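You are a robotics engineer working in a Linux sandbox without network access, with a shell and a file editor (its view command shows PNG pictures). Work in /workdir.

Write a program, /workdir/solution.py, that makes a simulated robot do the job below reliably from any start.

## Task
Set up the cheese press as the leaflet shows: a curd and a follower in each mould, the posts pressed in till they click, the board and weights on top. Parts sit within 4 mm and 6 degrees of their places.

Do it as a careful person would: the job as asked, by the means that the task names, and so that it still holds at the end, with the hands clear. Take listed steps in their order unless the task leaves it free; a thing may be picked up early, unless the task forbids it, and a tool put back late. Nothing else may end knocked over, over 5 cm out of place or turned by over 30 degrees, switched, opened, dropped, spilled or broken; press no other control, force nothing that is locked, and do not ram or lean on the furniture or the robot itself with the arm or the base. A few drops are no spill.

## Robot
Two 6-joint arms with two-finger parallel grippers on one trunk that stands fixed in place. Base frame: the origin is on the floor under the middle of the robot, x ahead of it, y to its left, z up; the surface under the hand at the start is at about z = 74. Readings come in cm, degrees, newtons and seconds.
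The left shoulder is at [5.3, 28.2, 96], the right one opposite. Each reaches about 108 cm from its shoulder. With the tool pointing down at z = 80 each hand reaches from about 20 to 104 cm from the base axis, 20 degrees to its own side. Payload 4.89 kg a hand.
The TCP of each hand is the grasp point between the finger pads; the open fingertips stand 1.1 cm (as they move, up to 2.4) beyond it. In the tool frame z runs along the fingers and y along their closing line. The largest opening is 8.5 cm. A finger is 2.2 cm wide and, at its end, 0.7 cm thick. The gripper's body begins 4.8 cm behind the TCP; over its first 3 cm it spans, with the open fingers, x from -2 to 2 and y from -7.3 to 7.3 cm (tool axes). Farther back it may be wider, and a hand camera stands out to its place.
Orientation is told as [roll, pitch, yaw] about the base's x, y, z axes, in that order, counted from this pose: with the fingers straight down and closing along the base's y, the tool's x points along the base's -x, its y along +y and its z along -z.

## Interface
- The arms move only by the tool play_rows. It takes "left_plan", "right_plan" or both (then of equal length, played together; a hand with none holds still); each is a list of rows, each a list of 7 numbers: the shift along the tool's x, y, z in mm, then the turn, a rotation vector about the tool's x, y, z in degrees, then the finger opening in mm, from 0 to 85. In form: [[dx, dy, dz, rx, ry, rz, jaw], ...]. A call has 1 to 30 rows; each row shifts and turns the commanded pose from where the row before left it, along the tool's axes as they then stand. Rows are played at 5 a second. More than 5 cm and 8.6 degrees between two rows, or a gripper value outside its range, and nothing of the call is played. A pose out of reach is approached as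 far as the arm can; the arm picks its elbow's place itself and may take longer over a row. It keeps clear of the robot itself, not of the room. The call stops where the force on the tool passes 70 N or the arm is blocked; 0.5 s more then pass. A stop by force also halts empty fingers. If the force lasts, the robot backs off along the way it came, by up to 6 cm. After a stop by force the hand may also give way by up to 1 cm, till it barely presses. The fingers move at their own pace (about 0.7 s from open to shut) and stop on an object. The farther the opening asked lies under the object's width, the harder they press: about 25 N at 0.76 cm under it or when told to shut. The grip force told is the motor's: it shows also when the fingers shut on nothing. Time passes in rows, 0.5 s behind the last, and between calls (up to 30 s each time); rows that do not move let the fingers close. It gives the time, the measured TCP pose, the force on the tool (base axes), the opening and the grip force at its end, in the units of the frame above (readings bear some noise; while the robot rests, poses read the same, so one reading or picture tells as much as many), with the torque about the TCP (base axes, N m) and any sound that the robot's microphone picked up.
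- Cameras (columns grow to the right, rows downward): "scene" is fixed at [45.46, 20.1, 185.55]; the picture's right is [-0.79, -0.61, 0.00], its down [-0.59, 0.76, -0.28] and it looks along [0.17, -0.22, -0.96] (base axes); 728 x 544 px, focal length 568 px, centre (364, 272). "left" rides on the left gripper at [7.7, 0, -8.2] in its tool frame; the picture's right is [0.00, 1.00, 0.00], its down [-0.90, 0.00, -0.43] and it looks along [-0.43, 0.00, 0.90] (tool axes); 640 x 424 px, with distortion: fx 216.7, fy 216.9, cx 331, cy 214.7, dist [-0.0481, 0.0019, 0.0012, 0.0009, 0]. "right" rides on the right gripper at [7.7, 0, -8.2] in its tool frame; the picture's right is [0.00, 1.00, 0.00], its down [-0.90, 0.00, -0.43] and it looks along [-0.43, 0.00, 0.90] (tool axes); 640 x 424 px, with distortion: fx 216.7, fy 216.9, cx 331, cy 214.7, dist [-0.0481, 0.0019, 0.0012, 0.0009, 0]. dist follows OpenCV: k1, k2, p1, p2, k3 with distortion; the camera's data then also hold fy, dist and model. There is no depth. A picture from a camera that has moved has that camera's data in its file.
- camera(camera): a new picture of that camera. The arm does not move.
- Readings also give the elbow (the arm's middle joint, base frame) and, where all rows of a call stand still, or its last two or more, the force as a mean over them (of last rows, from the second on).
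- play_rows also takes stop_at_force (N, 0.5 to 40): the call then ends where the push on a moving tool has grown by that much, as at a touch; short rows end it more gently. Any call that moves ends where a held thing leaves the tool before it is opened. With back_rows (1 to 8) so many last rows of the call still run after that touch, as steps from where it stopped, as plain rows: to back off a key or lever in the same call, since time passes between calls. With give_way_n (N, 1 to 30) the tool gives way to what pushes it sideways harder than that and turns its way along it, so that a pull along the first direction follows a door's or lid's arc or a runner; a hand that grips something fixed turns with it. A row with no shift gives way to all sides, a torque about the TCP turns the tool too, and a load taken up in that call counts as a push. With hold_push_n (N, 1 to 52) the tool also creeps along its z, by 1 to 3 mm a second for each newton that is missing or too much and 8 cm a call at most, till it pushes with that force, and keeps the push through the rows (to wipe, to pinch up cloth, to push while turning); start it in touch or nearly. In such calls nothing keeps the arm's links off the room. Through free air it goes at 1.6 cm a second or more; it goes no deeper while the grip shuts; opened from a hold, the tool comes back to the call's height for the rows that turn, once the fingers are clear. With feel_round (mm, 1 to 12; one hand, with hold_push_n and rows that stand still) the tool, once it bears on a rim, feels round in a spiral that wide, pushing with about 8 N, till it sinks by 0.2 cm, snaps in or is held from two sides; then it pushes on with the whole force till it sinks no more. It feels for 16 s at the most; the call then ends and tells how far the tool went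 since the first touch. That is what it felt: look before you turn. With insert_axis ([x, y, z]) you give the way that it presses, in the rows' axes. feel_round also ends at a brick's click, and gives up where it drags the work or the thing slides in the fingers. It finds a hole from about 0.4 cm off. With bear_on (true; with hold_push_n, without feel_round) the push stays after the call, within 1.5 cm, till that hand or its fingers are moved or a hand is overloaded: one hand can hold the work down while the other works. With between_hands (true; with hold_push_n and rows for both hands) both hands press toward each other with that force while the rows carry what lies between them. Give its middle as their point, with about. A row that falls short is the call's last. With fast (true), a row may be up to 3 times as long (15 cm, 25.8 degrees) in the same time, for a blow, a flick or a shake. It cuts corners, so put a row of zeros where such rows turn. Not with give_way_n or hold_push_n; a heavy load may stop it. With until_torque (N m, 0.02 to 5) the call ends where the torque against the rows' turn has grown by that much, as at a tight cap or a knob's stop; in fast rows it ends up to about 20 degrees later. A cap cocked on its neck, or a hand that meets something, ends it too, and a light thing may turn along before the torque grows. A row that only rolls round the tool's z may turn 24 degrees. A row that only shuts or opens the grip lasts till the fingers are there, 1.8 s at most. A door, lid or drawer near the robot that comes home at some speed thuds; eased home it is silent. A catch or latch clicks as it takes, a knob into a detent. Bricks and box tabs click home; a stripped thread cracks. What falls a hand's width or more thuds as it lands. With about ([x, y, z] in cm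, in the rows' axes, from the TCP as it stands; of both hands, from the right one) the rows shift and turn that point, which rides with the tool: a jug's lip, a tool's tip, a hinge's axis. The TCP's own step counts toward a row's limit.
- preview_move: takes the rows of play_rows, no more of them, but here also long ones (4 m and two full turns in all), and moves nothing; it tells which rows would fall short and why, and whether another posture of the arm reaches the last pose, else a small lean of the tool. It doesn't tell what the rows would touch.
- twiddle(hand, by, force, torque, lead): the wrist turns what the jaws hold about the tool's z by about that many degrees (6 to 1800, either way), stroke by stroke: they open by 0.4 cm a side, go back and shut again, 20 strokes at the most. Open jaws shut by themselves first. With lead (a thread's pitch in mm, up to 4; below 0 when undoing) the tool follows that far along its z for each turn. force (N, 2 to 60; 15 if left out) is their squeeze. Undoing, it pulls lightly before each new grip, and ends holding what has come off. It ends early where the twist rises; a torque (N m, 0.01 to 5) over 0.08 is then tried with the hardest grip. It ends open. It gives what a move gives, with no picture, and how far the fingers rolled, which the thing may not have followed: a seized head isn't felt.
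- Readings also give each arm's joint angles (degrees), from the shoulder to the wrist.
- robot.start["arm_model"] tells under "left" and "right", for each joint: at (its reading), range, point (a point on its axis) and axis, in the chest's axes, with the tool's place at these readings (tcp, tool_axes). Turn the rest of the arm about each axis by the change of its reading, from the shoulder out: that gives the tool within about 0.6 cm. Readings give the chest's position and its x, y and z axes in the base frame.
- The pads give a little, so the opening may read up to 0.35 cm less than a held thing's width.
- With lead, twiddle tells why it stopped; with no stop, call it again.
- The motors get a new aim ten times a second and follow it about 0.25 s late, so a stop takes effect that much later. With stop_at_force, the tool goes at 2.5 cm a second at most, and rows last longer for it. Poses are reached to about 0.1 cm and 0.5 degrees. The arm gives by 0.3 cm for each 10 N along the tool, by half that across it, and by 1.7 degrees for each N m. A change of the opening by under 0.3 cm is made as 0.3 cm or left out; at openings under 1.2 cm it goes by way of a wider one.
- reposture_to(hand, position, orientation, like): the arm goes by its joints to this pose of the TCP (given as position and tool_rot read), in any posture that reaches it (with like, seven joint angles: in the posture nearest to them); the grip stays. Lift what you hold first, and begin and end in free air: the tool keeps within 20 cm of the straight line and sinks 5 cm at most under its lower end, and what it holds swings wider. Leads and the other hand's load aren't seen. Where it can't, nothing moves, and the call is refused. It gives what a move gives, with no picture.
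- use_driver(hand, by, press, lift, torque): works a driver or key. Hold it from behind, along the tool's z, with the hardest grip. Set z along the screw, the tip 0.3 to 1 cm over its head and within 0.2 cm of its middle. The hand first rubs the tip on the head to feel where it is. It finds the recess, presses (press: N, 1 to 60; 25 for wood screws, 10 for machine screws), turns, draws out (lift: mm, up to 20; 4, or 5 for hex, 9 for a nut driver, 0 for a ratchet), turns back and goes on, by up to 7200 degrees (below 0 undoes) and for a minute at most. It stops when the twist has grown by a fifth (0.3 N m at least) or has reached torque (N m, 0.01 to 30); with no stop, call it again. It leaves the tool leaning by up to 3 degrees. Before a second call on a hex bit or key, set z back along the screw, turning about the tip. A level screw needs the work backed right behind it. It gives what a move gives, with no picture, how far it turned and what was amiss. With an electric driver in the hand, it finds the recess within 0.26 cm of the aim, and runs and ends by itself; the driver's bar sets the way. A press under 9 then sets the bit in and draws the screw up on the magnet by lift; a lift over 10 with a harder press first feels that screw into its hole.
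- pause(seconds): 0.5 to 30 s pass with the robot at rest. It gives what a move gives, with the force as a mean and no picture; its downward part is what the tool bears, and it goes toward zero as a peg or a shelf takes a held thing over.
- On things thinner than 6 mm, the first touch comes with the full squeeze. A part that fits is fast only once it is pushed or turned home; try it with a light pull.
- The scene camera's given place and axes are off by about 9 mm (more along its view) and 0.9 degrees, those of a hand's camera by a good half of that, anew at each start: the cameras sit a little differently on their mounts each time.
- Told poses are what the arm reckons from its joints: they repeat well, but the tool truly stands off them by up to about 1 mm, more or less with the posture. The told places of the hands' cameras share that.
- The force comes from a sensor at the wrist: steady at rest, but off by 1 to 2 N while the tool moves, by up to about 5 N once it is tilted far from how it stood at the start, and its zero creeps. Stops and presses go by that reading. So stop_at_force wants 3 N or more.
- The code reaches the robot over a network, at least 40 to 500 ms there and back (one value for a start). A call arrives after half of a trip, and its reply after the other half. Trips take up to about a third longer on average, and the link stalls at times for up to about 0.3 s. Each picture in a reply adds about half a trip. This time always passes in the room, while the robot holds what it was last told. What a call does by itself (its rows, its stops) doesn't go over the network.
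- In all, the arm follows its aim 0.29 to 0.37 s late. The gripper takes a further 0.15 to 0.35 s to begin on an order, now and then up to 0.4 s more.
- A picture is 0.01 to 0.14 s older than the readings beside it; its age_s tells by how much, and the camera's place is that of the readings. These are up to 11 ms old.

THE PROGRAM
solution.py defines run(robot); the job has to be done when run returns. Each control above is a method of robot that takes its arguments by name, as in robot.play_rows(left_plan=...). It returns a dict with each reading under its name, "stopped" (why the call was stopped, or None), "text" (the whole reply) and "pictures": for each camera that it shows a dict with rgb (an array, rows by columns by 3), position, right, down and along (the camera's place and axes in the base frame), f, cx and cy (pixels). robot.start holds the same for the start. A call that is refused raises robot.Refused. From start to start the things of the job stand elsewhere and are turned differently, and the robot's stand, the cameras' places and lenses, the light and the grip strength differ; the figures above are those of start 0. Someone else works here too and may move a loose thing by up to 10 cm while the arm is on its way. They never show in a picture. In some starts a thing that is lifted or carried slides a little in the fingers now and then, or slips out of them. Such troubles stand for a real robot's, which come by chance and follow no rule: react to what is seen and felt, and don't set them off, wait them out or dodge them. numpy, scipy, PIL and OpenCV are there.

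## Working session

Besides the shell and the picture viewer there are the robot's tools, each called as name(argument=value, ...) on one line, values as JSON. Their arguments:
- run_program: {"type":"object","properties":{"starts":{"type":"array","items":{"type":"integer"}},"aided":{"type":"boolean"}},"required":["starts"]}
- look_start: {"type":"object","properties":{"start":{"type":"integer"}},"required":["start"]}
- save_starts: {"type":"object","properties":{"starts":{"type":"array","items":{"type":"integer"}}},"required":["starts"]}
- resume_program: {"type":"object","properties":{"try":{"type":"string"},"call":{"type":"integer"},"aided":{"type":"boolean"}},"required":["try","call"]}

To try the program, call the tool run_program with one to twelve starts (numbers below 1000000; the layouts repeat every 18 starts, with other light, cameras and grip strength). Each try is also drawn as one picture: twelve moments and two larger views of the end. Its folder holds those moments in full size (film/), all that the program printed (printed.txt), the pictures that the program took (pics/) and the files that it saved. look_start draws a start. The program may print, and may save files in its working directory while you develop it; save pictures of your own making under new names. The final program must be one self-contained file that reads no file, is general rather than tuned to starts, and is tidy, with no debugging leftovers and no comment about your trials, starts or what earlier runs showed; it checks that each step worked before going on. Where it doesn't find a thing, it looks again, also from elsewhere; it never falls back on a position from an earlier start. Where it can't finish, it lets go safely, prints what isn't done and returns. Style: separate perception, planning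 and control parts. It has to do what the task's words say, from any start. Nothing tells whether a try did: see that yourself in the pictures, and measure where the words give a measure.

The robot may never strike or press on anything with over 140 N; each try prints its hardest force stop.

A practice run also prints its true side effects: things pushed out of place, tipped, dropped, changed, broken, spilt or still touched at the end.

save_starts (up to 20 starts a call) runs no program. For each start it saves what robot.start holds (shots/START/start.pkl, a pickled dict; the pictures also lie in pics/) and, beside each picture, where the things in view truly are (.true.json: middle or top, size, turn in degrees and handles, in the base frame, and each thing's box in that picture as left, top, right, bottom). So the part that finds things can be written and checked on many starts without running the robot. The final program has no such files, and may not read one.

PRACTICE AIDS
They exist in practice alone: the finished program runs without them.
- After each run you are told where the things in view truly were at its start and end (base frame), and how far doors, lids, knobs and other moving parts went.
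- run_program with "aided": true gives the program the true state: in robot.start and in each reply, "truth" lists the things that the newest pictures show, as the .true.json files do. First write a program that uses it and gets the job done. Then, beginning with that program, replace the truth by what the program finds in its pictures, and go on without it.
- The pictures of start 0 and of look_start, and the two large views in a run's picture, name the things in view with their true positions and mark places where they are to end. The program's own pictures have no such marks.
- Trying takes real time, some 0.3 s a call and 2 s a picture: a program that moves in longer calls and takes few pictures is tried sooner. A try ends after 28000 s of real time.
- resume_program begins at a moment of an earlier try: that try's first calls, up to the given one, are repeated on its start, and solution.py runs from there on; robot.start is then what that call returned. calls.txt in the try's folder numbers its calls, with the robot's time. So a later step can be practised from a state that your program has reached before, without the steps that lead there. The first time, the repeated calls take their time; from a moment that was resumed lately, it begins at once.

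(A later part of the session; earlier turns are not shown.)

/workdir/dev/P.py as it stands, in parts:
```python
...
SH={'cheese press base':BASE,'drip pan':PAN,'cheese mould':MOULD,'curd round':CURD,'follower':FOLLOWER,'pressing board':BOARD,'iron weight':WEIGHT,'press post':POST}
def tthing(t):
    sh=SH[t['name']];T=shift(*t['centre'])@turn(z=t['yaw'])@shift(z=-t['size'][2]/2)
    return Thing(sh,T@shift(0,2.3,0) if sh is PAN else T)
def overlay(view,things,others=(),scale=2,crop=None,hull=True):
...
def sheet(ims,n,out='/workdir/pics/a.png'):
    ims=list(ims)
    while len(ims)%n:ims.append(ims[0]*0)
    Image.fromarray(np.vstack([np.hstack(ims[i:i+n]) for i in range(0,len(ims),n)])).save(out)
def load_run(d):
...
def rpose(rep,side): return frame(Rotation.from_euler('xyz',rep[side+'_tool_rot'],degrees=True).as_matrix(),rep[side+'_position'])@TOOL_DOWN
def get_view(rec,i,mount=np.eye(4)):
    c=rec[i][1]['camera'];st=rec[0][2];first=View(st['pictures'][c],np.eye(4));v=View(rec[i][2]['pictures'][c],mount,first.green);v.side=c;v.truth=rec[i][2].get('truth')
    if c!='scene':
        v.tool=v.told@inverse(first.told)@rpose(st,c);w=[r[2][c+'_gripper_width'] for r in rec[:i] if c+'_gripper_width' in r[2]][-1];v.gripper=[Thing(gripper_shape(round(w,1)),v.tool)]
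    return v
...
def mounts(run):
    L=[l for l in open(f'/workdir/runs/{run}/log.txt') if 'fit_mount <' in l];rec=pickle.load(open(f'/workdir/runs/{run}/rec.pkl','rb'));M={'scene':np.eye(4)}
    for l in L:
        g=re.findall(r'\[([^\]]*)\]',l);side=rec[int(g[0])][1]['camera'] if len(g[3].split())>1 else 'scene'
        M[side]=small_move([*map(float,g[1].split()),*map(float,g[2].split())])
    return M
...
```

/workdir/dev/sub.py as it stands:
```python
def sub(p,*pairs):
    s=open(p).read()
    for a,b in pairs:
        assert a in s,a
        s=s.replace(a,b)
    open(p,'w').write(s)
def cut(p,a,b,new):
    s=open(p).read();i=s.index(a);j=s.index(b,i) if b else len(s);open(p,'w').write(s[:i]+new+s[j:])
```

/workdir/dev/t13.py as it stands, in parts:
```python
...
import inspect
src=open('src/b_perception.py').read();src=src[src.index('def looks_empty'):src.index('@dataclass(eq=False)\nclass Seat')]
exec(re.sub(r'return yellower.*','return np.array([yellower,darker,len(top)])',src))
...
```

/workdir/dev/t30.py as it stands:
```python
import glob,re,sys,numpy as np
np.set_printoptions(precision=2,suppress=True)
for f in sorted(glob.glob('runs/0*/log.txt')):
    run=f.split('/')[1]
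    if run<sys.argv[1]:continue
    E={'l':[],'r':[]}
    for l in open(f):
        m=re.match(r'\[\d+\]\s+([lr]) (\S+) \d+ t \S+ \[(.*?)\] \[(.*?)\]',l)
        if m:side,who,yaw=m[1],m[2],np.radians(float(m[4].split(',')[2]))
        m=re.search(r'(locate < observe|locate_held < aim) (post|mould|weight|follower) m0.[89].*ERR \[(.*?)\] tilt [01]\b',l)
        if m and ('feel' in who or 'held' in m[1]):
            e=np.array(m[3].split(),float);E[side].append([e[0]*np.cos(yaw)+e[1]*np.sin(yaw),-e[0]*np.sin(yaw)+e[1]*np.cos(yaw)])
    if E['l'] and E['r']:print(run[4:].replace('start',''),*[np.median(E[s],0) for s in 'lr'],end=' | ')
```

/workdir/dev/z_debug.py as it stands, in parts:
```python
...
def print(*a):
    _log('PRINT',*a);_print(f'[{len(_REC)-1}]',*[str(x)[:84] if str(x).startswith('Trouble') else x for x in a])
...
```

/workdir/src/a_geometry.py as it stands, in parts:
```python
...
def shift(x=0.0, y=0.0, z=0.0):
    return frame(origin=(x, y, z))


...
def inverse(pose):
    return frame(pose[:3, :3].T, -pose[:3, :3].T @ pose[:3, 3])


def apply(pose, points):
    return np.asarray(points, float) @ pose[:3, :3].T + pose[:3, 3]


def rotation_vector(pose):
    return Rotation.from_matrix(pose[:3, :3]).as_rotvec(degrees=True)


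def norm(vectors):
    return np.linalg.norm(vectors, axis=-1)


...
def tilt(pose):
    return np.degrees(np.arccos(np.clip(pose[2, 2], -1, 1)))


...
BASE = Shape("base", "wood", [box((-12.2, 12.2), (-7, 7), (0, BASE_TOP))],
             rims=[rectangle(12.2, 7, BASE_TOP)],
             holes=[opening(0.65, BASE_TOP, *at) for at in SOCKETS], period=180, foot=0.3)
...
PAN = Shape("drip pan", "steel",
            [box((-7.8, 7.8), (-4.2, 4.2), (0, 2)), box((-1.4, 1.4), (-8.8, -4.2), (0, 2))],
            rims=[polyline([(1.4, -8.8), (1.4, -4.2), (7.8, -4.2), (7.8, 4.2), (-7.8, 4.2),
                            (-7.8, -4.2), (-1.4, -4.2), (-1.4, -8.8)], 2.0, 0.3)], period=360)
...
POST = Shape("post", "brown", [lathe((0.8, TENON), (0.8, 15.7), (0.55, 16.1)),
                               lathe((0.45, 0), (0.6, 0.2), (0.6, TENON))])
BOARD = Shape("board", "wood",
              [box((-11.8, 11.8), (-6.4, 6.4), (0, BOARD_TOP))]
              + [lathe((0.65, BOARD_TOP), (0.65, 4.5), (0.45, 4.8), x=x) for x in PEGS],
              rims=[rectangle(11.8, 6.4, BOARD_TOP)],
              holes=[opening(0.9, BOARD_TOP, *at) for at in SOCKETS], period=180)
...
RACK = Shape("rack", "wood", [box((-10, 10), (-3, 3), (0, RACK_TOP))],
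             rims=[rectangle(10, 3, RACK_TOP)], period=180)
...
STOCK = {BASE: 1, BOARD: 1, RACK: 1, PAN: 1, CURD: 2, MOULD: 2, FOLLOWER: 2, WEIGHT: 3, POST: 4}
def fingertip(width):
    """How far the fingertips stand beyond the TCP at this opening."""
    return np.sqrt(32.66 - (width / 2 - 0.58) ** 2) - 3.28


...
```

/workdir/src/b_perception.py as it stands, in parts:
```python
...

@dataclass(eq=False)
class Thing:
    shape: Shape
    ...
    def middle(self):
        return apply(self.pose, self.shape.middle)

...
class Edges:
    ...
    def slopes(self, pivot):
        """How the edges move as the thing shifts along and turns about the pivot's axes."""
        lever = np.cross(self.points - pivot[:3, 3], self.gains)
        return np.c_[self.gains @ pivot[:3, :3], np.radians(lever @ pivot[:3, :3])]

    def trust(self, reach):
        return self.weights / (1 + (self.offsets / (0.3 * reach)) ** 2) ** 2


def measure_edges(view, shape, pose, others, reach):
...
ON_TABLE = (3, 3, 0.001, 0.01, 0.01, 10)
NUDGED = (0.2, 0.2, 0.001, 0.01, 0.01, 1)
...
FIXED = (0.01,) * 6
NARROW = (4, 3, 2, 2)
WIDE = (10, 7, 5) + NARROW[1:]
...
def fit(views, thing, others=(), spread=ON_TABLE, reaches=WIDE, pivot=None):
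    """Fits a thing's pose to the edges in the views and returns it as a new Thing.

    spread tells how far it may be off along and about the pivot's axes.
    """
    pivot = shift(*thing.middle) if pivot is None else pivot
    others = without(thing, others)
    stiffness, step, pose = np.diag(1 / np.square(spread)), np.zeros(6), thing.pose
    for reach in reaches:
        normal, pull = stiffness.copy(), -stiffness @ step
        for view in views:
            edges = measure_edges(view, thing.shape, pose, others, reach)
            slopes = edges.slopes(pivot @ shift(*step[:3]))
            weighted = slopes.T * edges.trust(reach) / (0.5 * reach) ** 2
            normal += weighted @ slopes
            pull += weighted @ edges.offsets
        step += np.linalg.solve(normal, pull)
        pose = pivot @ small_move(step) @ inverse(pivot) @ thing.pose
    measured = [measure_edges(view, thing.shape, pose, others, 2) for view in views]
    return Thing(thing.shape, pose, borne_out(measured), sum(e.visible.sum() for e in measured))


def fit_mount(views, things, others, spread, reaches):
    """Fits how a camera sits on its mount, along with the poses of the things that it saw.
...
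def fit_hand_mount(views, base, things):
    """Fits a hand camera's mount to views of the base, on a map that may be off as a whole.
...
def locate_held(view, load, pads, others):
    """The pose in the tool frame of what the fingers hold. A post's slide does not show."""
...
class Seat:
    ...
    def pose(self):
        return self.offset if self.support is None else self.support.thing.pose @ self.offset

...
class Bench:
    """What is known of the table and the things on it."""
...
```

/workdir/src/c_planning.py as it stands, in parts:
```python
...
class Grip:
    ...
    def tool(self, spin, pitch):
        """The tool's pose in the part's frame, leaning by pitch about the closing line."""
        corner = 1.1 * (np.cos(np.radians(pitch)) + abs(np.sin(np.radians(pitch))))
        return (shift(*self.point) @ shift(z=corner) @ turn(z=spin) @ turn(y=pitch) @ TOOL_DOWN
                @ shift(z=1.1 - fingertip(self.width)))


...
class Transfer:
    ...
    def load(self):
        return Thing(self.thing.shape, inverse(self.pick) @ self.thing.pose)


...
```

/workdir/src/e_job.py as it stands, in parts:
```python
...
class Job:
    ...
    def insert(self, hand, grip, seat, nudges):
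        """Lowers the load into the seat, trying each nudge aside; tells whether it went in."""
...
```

```bash
cd /workdir && cat > dev/t31.py <<'P'
exec(open('dev/P.py').read())
runs={}
for f in sorted(glob.glob('runs/0*/log.txt')):
    r=f.split('/')[1]
    if r>='009' and (len(open(f).read())>9000):runs[int(r.split('start')[1])%18]=r
for k,run in sorted(runs.items()):
    rec=load_run(run);c=[i for i,r in enumerate(rec) if r[0]=='camera'];b=Bench(get_view(rec,c[0]))
    s=f'{k:2d} {run:13s}'
    for sh in (BASE,BOARD,RACK,PAN):
        t=[t for t in b.things if t.shape is sh][0];s+=f' {sh.name[-5:]} {t.middle[0]:3.0f},{t.middle[1]:4.0f}'
    base=b.base.thing
    for k0 in (1,8):
        s+=' | '+' '.join(f"{norm(np.array(rec[i][2]['pictures'][rec[i][1]['camera']]['position'])-base.middle):3.0f}" for i in c[k0:k0+5])
    print(s)
P
python dev/t31.py; grep "fit_mount" runs/022_start104/log.txt | cut -c1-260; python dev/t30.py 019
```

```text
 0 022_start108  base  76,  -8 board  68,  22 rack  83,  19 p pan  85, -34 |  27  17  19  17  20 |  26  17  19  17  18
 1 022_start109  base  76,  -3 board  73,  34 rack  85,  36 p pan  97, -26 |  26  17  19  17  18 |  26  17  20  17  18
 2 022_start110  base  66, -10 board  55,  20 rack  70,  16 p pan  68, -36 |  26  17  19  17  18 |  17  19  17  18 118
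 3 022_start111  base  71,  -6 board  65,  21 rack  79,  21 p pan  81, -43 |  26  17  19  17  18 |  26  17  19  17  18
 4 021_start4    base  63,   2 board  67,  27 rack  81,  25 p pan  87, -34 |  26  17  19  17  18 |  26  17  18  17  18
 5 021_start5    base  74,   9 board  70,  37 rack  82,  38 p pan  94, -26 |  26  17  19  17  18 |  19  18  18  19 120
 6 021_start6    base  81,   3 board  79,  40 rack  93,  34 p pan 101, -22 |  26  17  19  17  19 |  27  17  19  17  20
 7 013_start7    base  64,  -3 board  62,  19 rack  75,  20 p pan  74, -30 |  26  17  19  17  18 |  26  17  18  17  18
 8 013_start8    base  71,  -5 board  63,  27 rack  80,  26 p pan  91, -31 |  26  17  19  17  18 |  27  17  20  17  18
 9 010_start9    base  72,   2 board  63,  29 rack  76,  31 p pan  73, -27 |  26  17  19  17  17 |  26  17  19  17  17
10 022_start100  base  79,  -2 board  76,  30 rack  89,  28 p pan  79, -31 |  26  17  19  17  19 |  26  17  18  17  18
11 022_start101  base  77, -17 board  71,  13 rack  84,  14 p pan  87, -51 |  29  18  19  18  23 |  26  17  19  17  18
12 022_start102  base  76,   5 board  69,  32 rack  86,  30 p pan  83, -34 |  26  17  19  17  18 |  17  19  17  18 119
13 022_start103  base  73,  -5 board  67,  21 rack  80,  19 p pan  81, -39 |  26  17  19  17  18 |  26  17  18  17  18
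14 022_start104  base  88, -11 board  76,  18 rack  89,  19 p pan  98, -49 |  32  19  19  21  28 |  27  17  18  17  20
15 022_start105  base  85,   6 board  79,  29 rack  94,  26 p pan  86, -26 |  27  21  19  17  20 |  29  18  20  18  23
16 022_start106  base  73,   1 board  72,  28 rack  85,  25 p pan  84, -20 |  26  17  19  17  18 |  26  17  18  18  18
17 022_start107  base  74, -11 board  66,  16 rack  78,  18 p pan  78, -52 |  27  17  19  17  19 |  26  17  20  17  18
[13] fit_mount < calibrate [-0.24  0.31 -0.89] [-0.03 -0.45 -0.47] agree [1. 1. 1. 1. 1.] base m0.00 at [ 90.85 -11.46  75.8 ] h96.8 t0.0 ERR [-0.05 -0.06 -0.  ] tilt 0 dyaw 179.8 | board m0.00 at [78.13 17.22 76.4 ] h84.7 t0.0 ERR [-0.07  0.02  0.  ] tilt 0 d
[15] fit_mount < calibrate [ 0.37 -0.71  0.63] [ 0.88  0.19 -0.87] agree [0.95] base m0.00 at [ 90.85 -11.46  75.8 ] h96.8 t0.0 ERR [-0.05 -0.06 -0.  ] tilt 0 dyaw 179.8 | board m0.00 at [78.13 17.22 76.4 ] h84.7 t0.0 ERR [-0.07  0.02  0.  ] tilt 0 dyaw -0.3
[26] fit_mount < calibrate [ 0.13  0.1  -0.44] [ 0.09 -0.12 -0.06] agree [1. 1. 1. 1. 1.] base m0.00 at [ 90.89 -11.4   75.8 ] h96.9 t0.0 ERR [-0.01  0.   -0.  ] tilt 0 dyaw 179.9 | board m0.00 at [78.15 17.26 76.4 ] h84.7 t0.0 ERR [-0.05  0.06 -0.  ] tilt 0 d
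[28] fit_mount < calibrate [ 0.36 -0.72  0.67] [ 0.91  0.17 -0.91] agree [0.95] base m0.00 at [ 90.89 -11.4   75.8 ] h96.9 t0.0 ERR [-0.01  0.   -0.  ] tilt 0 dyaw 179.9 | board m0.00 at [78.15 17.26 76.4 ] h84.7 t0.0 ERR [-0.05  0.06  0.  ] tilt 0 dyaw -0.3
16 [-0.04 -0.05] [ 0.03 -0.02] | 17 [-0.01  0.03] [-0.02  0.08] | 4 [-0.03 -0.03] [ 0.07 -0.04] | 5 [ 0.02 -0.05] [0.06 0.09] | 6 [ 0.08 -0.06] [0.06 0.08] | 100 [0.06 0.03] [0.04 0.03] | 101 [-0.02 -0.03] [-0.   -0.09] | 102 [ 0.   -0.11] [ 0.05 -0.03] | 103 [-0.01 -0.06] [0.06 0.02] | 104 [ 0.27 -0.03] [0.04 0.04] | 105 [0.   0.14] [ 0.07 -0.11] | 106 [ 0.03 -0.01] [0.03 0.07] | 107 [ 0.07 -0.03] [0.01 0.05] | 109 [ 0.06 -0.02] [ 0.09 -0.01] | 111 [ 0.04 -0.02] [ 0.08 -0.04] | 
```

```bash
cd /workdir && cat > dev/t32.py <<'P'
exec(open('dev/P.py').read())
for run in sys.argv[1:]:
    rec=load_run(run);M=mounts(run);c=[i for i,r in enumerate(rec) if r[0]=='camera'];b=Bench(get_view(rec,c[0]));base=b.base.thing
    for side in('left','right'):
        ids=[i for i in c if rec[i][1]['camera']==side]
        views=[get_view(rec,i) for i in ids[:5]]
        m,marks,others,ag=fit_hand_mount(views,base,b.things)
        show=lambda m:f'{m[:3,3]} {rotation_vector(m)}'
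        def bias(m,ref):
            v=views[0];ct=inverse(v.tool)@v.told
            return [apply(ct@m@inverse(ref)@inverse(ct),p)-p for p in np.array([[0,0,1.],[0,0,14]])]
        T={t['name']:tthing(t) for v in views for t in v.truth if t['name'] in('cheese press base','pressing board')}
        T=[Thing(t.shape,shift(z=74-t.pose[2,3])@t.pose) for t in T.values()]
        m2=fit_mount(views,T,others,FIXED,WIDE)[0]
        print(run,side,'run',show(M[side]),'new',show(m),'true',show(m2),'bias run',*bias(M[side],m2),'new',*bias(m,m2))
P
python dev/t32.py 022_start104 022_start105 022_start101; ./lq 022_start104 29 420 | grep -n "post" | cut -c1-150 | head -50
```

```text
022_start104 left run [-0.24  0.31 -0.89] [-0.03 -0.45 -0.47] new [-0.24  0.31 -0.89] [-0.03 -0.45 -0.47] true [-0.22  0.38 -0.87] [ 0.04 -0.44 -0.55] bias run [ 0.06 -0.02 -0.  ] [ 0.04 -0.02 -0.  ] new [ 0.06 -0.03  0.  ] [ 0.04 -0.03  0.  ]
022_start104 right run [ 0.13  0.1  -0.44] [ 0.09 -0.12 -0.06] new [ 0.13  0.1  -0.44] [ 0.09 -0.12 -0.06] true [ 0.14  0.09 -0.41] [ 0.06 -0.14 -0.07] bias run [ 0.01 -0.   -0.03] [ 0.02  0.   -0.03] new [ 0.01 -0.   -0.03] [ 0.02  0.01 -0.03]
022_start105 left run [ 0.35 -0.11  0.13] [ 0.45 -0.27  0.13] new [ 0.35 -0.11  0.13] [ 0.45 -0.27  0.13] true [ 0.2  -0.2   0.12] [ 0.24 -0.19  0.19] bias run [-0.05  0.14 -0.  ] [-0.    0.11 -0.  ] new [-0.05  0.14 -0.01] [-0.    0.12 -0.01]
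022_start105 right run [-0.29 -0.17  0.27] [ 0.42 -0.47 -0.74] new [-0.29 -0.17  0.27] [ 0.42 -0.47 -0.74] true [-0.2  -0.13  0.24] [ 0.52 -0.45 -0.79] bias run [ 0.01 -0.1   0.03] [-0.02 -0.1   0.03] new [ 0.01 -0.09  0.02] [-0.02 -0.09  0.02]
022_start101 left run [0.09 0.04 0.16] [0.38 0.43 0.07] new [0.09 0.04 0.16] [0.38 0.43 0.07] true [0.18 0.08 0.14] [0.4  0.2  0.16] bias run [ 0.02 -0.04  0.03] [0.02 0.   0.03] new [ 0.02 -0.04  0.03] [ 0.02 -0.    0.03]
022_start101 right run [-0.25  0.2   0.5 ] [ 0.   -0.07  0.18] new [-0.25  0.2   0.5 ] [-0.   -0.07  0.18] true [-0.3   0.14  0.47] [-0.2   0.11  0.39] bias run [-0.04  0.03  0.03] [ 0.01 -0.03  0.03] new [-0.04  0.03  0.02] [ 0.01 -0.03  0.02]
198:[203] observe post m0.98 at [91.57 11.16 83.15] t0.0 ERR [-0.03 0.06 0.05] tilt 0
202:[206] observe post m0.95 at [91.59 11.15 83.15] t0.0 ERR [-0.01 0.05 0.05] tilt 0
207:[211] held post m0.95 at [96.49 -20.55 89.61] t0.2 ERR [-0.01 0.05 -0.09] tilt 0 shift [0.1 0.05 -0.03] rot [0.19 0.19 -0.]
210:[214] held post m0.94 at [96.56 -20.55 85.49] t0.2 ERR [-0.04 0.05 -0.11] tilt 0 shift [0.01 0.01 0.02] rot [0.01 -0.11 -0.]
215:[219] inspect post m0.94 at [96.62 -20.53 83.55] t0.0 ERR [0.12 0.07 -0.15] tilt 0
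226:[228] observe post m0.98 at [91.21 16.11 83.15] t0.0 ERR [0.01 0.01 0.05] tilt 0
230:[231] observe post m0.94 at [91.25 16.08 83.15] t0.0 ERR [0.05 -0.02 0.05] tilt 0
235:[236] held post m0.88 at [94.11 -1.1 89.56] t0.2 ERR [0.01 -0. -0.04] tilt 0 shift [0.06 0.05 -0.01] rot [-0.1 0.11 0.]
238:[239] held post m0.89 at [94.22 -1.07 85.6] t0.2 ERR [-0.08 0.03 -0.] tilt 0 shift [0.03 -0. 0.] rot [0.07 -0.02 -0.]
243:[244] inspect post m0.99 at [94.28 -1.2 83.55] t0.0 ERR [0.08 0. -0.15] tilt 0
255:[254] observe post m1.00 at [90.52 26.04 83.15] t0.0 ERR [0.02 -0.06 0.05] tilt 0
259:[257] observe post m0.97 at [90.68 25.82 83.15] t0.0 ERR [0.18 -0.28 0.05] tilt 0
264:[262] held post m0.88 at [87.63 -21.72 89.66] t0.4 ERR [0.23 -0.22 -0.04] tilt 0 shift [0.02 0.02 0.01] rot [0.04 -0.03 -0.]
267:[265] held post m0.88 at [87.58 -21.63 85.59] t0.3 ERR [0.18 -0.23 -0.01] tilt 0 shift [0. 0.02 0.] rot [-0.17 -0.01 0.]
276:[274] held post m0.85 at [87.04 -23.1 85.78] t0.4 ERR [0.24 -0.2 -0.02] tilt 0 shift [0. -0. 0.] rot [0.06 0. -0.]
278:[276] held post m0.88 at [87.6 -21.59 85.83] t0.4 ERR [0.2 -0.19 0.03] tilt 0 shift [0.01 0.01 0.01] rot [-0.08 -0.04 0.]
287:[285] held post m0.86 at [87.11 -23.06 85.77] t0.5 ERR [0.21 -0.16 -0.03] tilt 0 shift [0.02 -0.01 0.01] rot [0.06 -0.04 -0.]
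289:[287] held post m0.86 at [87.58 -21.7 85.8] t0.3 ERR [0.18 -0.2 0.] tilt 0 shift [0.04 0.01 -0.02] rot [-0.09 0.12 0.]
319:[317] held post m0.91 at [87.14 -23.24 85.76] t0.1 ERR [0.24 -0.14 -0.04] tilt 1 shift [0.03 -0.01 0.03] rot [0.07 -0.13 -0.]
321:[319] held post m0.87 at [87.57 -21.65 85.82] t0.3 ERR [0.17 -0.15 -0.08] tilt 1 shift [0.02 0.01 -0.02] rot [-0.07 0.11 0.]
369:[367] held post m0.89 at [90.46 25.93 89.52] t0.1 ERR [0.16 -0.27 0.02] tilt 1 shift [0.02 -0.02 -0.01] rot [0.15 0.03 -0.]
372:[370] held post m0.91 at [90.69 25.78 85.16] t0.2 ERR [0.09 -0.32 -0.04] tilt 1 shift [0.02 0.02 -0.02] rot [-0.16 0.12 0.]
376:[373] PRINT Trouble: the post does not go into its place.
382:[398] observe post m1.00 at [90.53 26.18 83.15] t0.0 ERR [0.03 -0.02 0.05] tilt 0
386:[401] observe post m0.97 at [90.77 25.99 83.15] t0.0 ERR [0.27 -0.21 0.05] tilt 0
391:[406] held post m0.85 at [87.9 -21.69 89.73] t0.5 ERR [0.3 -0.29 0.03] tilt 1 shift [-0.06 0.02 0.03] rot [0.28 -0.18 -0.]
394:[409] held post m0.87 at [87.6 -21.68 85.56] t0.1 ERR [0.2 -0.18 0.06] tilt 0 shift [0.03 0.01 -0.] rot [-0.03 0.02 0.]
403:[418] held post m0.93 at [87.15 -23.06 85.78] t0.1 ERR [0.15 -0.16 -0.02] tilt 1 shift [0.04 -0. 0.03] rot [0.08 -0.11 -0.]
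405:[420] held post m0.90 at [87.57 -21.7 85.76] t0.1 ERR [0.17 -0.2 -0.04] tilt 1 shift [0.05 0. -0.02] rot [-0.04 0.12 0.]
```

```bash
cd /workdir && cat > dev/t33.py <<'P'
exec(open('dev/P.py').read())
run='022_start104';rec=load_run(run);M=mounts(run);ims=[]
for i in (254,257,265,231):
    v=get_view(rec,i,M[rec[i][1]['camera']]);T=min([tthing(t) for t in v.truth if t['name']=='press post'],key=lambda t:norm((t.middle-v.tool[:3,3])[:2]))
    print(i,v.side,180-tilt(v.tool),(inverse(v.tool)@T.pose)[:3,3])
    e=measure_edges(v,POST,T.pose,[],3);z=apply(inverse(T.pose),e.points)[:,2]
    for a,b in((-1,1.6),(1.6,6),(6,10),(10,13),(13,15.6),(15.6,17)):
        k=(z>a)&(z<=b)&(e.weights>.3);print('  ',a,b,k.sum(),((z>a)&(z<=b)&(e.visible>.3)).sum(),np.round(np.median(e.offsets[k]),2) if k.any() else '',end=';')
    print()
    ims.append(overlay(v,[T],[],2,(331,250,170)))
sheet(ims,2)
P
python dev/t33.py
```

```text
254 left 45.0727354039978 [14.29 -0.15 15.64]
   -1 1.6 16 16 -0.59;   1.6 6 28 28 -0.11;   6 10 30 30 -0.05;   10 13 26 26 -0.16;   13 15.6 26 26 0.29;   15.6 17 14 14 0.56;
257 left 44.84751214192167 [10.24 -0.01 11.46]
   -1 1.6 11 20 -0.92;   1.6 6 37 37 -0.34;   6 10 39 39 -0.28;   10 13 35 35 -0.2;   13 15.6 36 36 -0.35;   15.6 17 16 16 0.39;
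265 left 45.15259094548313 [10.38  0.05 11.27]
   -1 1.6 19 20 0.63;   1.6 6 38 38 -0.28;   6 10 40 40 -0.1;   10 13 36 36 -0.39;   13 15.6 3 3 -1.04;   15.6 17 1 13 -0.2;
231 left 30.123671323310646 [ 7.26 -0.01 13.73]
   -1 1.6 13 15 -0.8;   1.6 6 26 26 -0.13;   6 10 31 31 0.07;   10 13 30 30 0.0;   13 15.6 33 33 -0.51;   15.6 17 13 17 0.17;
```

View /workdir/pics/a.png

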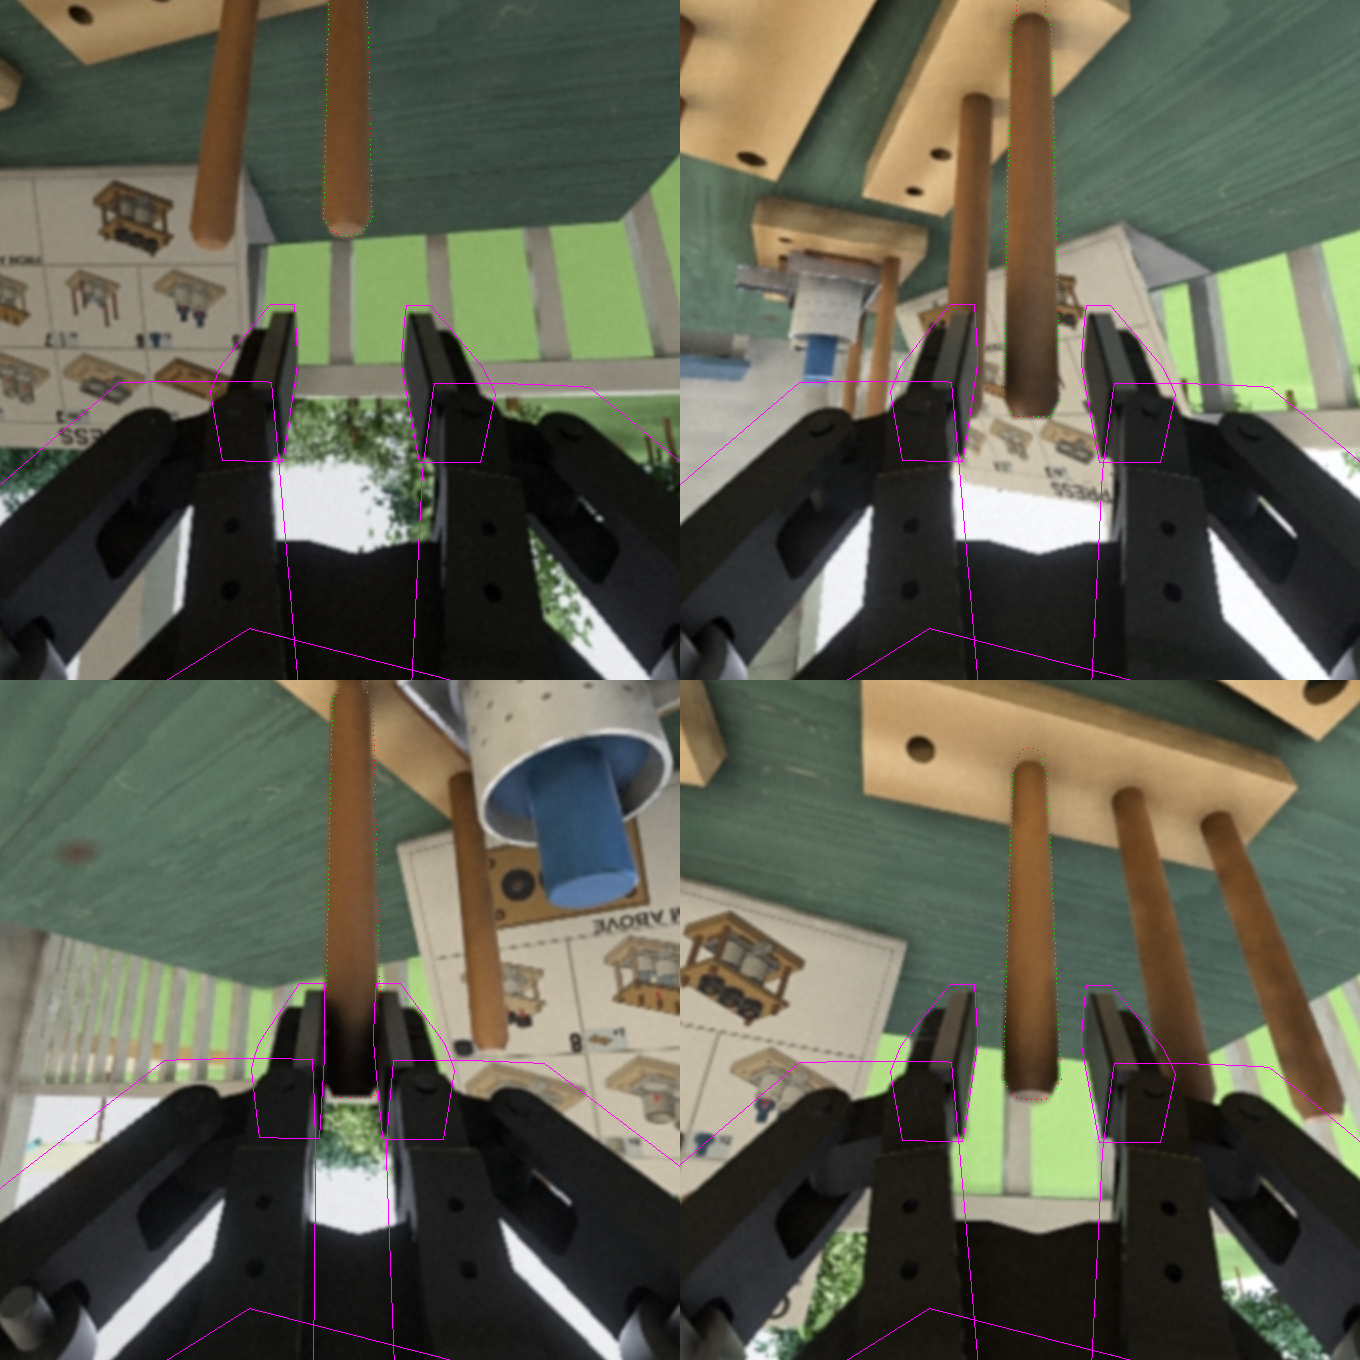

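```bash
cd /workdir && python - <<'P'
import sys;sys.path.insert(0,'dev')
from sub import *
sub('src/b_perception.py',('''    def trust(self, reach):
        return self.weights / (1 + (self.offsets / (0.3 * reach)) ** 2) ** 2
''','''    def weigh(self, slopes, reach):
        """The slopes, weighted for a least-squares step, less what a common swell explains."""
        trust = self.weights / (1 + (self.offsets / (0.3 * reach)) ** 2) ** 2 / (0.5 * reach) ** 2
        return (slopes - trust @ slopes / (trust.sum() + SWELL ** -2)).T * trust
'''),
('''            weighted = slopes.T * edges.trust(reach) / (0.5 * reach) ** 2
            normal''','''            weighted = edges.weigh(slopes, reach)
            normal'''),
('''                weighted = slopes.T * edges.trust(reach) / (0.5 * reach) ** 2
''','''                weighted = edges.weigh(slopes, reach)
'''),
('''@dataclass
class Edges:''','''SWELL = 0.3     # pixels by which blur may move all edges of a thing in or out


@dataclass
class Edges:'''))
open('dev/t34.py','w').write('''exec(open('dev/P.py').read())
from collections import defaultdict
NM={s.name:s for s in STOCK};R=defaultdict(list)
VAR=[(1e-3,ON_TABLE),(.3,ON_TABLE),(.3,NUDGED),(1.,NUDGED)]
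runs=[f.split('/')[1] for f in sorted(glob.glob('runs/02[12]*/log.txt')) if len(open(f).read())>40000][int(sys.argv[1])::2]
for run in runs:
    rec=load_run(run);M=mounts(run);c=[i for i,r in enumerate(rec) if r[0]=='camera']
    rack=[t for t in Bench(get_view(rec,c[0],M['scene'])).things if t.shape is RACK]
    cur=None;who=''
    for l in open(f'runs/{run}/log.txt'):
        m=re.match(r'\\[(\\d+)\\]\\s+([lr]) (\\S+) \\d+ t',l)
        if m:
            who=m[3]
            if 'grasp' in who and cur:
                side={'l':'left','r':'right'}[m[2]];tool=rpose(rec[int(m[1])][2],side);loads=[Thing(t.shape,inverse(tool)@t.pose) for t in cur];n=0
            continue
        m=re.match(r'\\[(\\d+)\\] (locate < observe|locate_held < aim) (.*?) m(\\S+) at \\[(.*?)\\]',l)
        if not m:continue
        i,sh=int(m[1]),NM[m[3]];at=np.array(m[5].split(),float);v=get_view(rec,i,M[rec[i][1]['camera']])
        tt=[t for t in v.truth if SH.get(t['name']) is sh]
        if not tt:cur=None;continue
        t=min(tt,key=lambda t:norm(at-t['centre']));T=tthing(t)
        if t['tilt']>2 or norm(at-t['centre'])>1.5:cur=None;continue
        others=rack+[tthing(u) for u in v.truth if u is not t and u['name'] in SH and u['tilt']<3]
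        if 'observe' in m[2]:
            stage='close' if 'feel' in who else 'hover'
            if stage=='hover':cur=[Thing(sh,shift(.12,-.12,.05*(sh is POST))@T.pose)]*len(VAR)
            if not cur:continue
            out=[]
            for (SWELL,sp),th in zip(VAR,cur):
                out.append(fit([v],th,others,sp if stage=='close' else ON_TABLE,NARROW))
            cur=out
        else:
            if not cur:continue
            n+=1;stage='held1' if n==1 else 'held2';out=[]
            w=[r[2][v.side+'_gripper_width'] for r in rec[:i] if v.side+'_gripper_width' in r[2]][-1]
            for k,(SWELL,sp) in enumerate(VAR):
                loads[k]=locate_held(v,loads[k],shift(z=fingertip(w)-.9),others);out.append(Thing(sh,v.tool@loads[k].pose))
            if n>3:continue
        R[sh.name,stage].append([norm((o.middle-T.middle)[:2]) for o in out]+[int(run[:3])*1000+int(run[9:]),i])
pickle.dump(dict(R),open(f'/tmp/r{sys.argv[1]}.pkl','wb'))
''')
open('dev/t35.py','w').write('''import pickle,numpy as np
np.set_printoptions(precision=2,suppress=True,linewidth=200)
A,B=[pickle.load(open(f'/tmp/r{k}.pkl','rb')) for k in(0,1)]
for k in sorted(A):
    E=np.array(A[k]+B.get(k,[]));w=E[E[:,-3].argmax(),-2:].astype(int);E=E[:,:-2]
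    print(f'{k[0]:9s}{k[1]:6s}{len(E):4d} rms',np.sqrt((E**2).mean(0)),'95',np.percentile(E,95,0),'max',E.max(0),w)
''')
P
grep -n "trust(" src/*.py dev/*.py | head; time (OMP_NUM_THREADS=1 timeout 560 python dev/t34.py 0 & OMP_NUM_THREADS=1 timeout 560 python dev/t34.py 1; wait); python dev/t35.py
```

```text
board    close   18 rms [0.07 0.07 0.07 0.07] 95 [0.11 0.11 0.11 0.1 ] max [0.12 0.11 0.11 0.11] [21006   567]
board    held1   17 rms [0.1 0.1 0.1 0.1] 95 [0.14 0.14 0.14 0.14] max [0.2 0.2 0.2 0.2] [22105   417]
board    held2   19 rms [0.09 0.08 0.09 0.09] 95 [0.17 0.17 0.17 0.17] max [0.17 0.17 0.17 0.18] [22111   401]
board    hover   18 rms [0.08 0.08 0.08 0.08] 95 [0.13 0.13 0.13 0.13] max [0.15 0.15 0.15 0.15] [22101   291]
curd     close   26 rms [0.11 0.11 0.11 0.11] 95 [0.17 0.17 0.17 0.17] max [0.18 0.18 0.18 0.18] [22105   195]
curd     held1   25 rms [0.1 0.1 0.1 0.1] 95 [0.14 0.14 0.14 0.14] max [0.17 0.17 0.17 0.17] [22101   132]
curd     held2   26 rms [0.11 0.11 0.11 0.11] 95 [0.16 0.16 0.16 0.16] max [0.2 0.2 0.2 0.2] [22101   135]
curd     hover   26 rms [0.1 0.1 0.1 0.1] 95 [0.16 0.16 0.16 0.16] max [0.19 0.19 0.19 0.19] [22105   192]
drip pan close   22 rms [0.1  0.09 0.09 0.09] 95 [0.18 0.18 0.16 0.16] max [0.19 0.19 0.18 0.18] [21004    35]
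drip pan held1   20 rms [0.14 0.11 0.11 0.11] 95 [0.23 0.18 0.17 0.18] max [0.35 0.21 0.21 0.21] [22108   387]
drip pan held2   27 rms [0.13 0.12 0.12 0.12] 95 [0.26 0.2  0.2  0.19] max [0.35 0.28 0.28 0.28] [22108   393]
drip pan hover   23 rms [0.09 0.09 0.09 0.09] 95 [0.15 0.15 0.15 0.15] max [0.15 0.16 0.16 0.16] [21004    32]
follower close   33 rms [0.09 0.09 0.09 0.09] 95 [0.14 0.14 0.14 0.14] max [0.16 0.16 0.16 0.16] [22106   145]
follower held1   30 rms [0.1 0.1 0.1 0.1] 95 [0.16 0.16 0.16 0.16] max [0.17 0.18 0.17 0.18] [22105   249]
follower held2   36 rms [0.09 0.09 0.09 0.09] 95 [0.13 0.13 0.13 0.13] max [0.17 0.18 0.17 0.18] [22105   252]
follower hover   33 rms [0.09 0.09 0.09 0.09] 95 [0.13 0.13 0.13 0.13] max [0.14 0.14 0.14 0.14] [22106   142]
mould    close   40 rms [0.1 0.1 0.1 0.1] 95 [0.14 0.14 0.14 0.14] max [0.22 0.23 0.22 0.22] [22105   175]
mould    held1   33 rms [0.09 0.1  0.1  0.1 ] 95 [0.16 0.17 0.16 0.17] max [0.2  0.22 0.22 0.22] [22105   180]
mould    held2   44 rms [0.1  0.12 0.12 0.12] 95 [0.17 0.18 0.18 0.18] max [0.17 0.19 0.19 0.2 ] [21015   247]
mould    hover   40 rms [0.09 0.09 0.09 0.09] 95 [0.12 0.12 0.12 0.12] max [0.22 0.22 0.22 0.22] [22105   172]
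post     close   61 rms [0.11 0.09 0.09 0.09] 95 [0.22 0.16 0.15 0.15] max [0.36 0.23 0.23 0.22] [21006   291]
post     held1   50 rms [0.12 0.1  0.1  0.09] 95 [0.2  0.19 0.19 0.19] max [0.42 0.21 0.21 0.21] [22105   390]
post     held2   58 rms [0.12 0.1  0.1  0.1 ] 95 [0.24 0.16 0.16 0.17] max [0.3  0.19 0.19 0.19] [22105   393]
post     hover   61 rms [0.09 0.09 0.09 0.09] 95 [0.14 0.14 0.14 0.14] max [0.21 0.21 0.21 0.22] [22105   283]
weight   close   45 rms [0.11 0.11 0.11 0.11] 95 [0.16 0.17 0.17 0.17] max [0.19 0.19 0.19 0.19] [21006   607]
weight   held1   45 rms [0.09 0.1  0.1  0.1 ] 95 [0.13 0.14 0.14 0.14] max [0.19 0.19 0.19 0.19] [22105   476]
weight   held2   52 rms [0.1  0.11 0.11 0.11] 95 [0.17 0.17 0.17 0.18] max [0.24 0.24 0.24 0.24] [22105   479]
weight   hover   45 rms [0.1 0.1 0.1 0.1] 95 [0.16 0.16 0.16 0.16] max [0.17 0.17 0.17 0.17] [22105   429]
real	2m26.068s
user	4m35.766s
sys	0m1.503s
```

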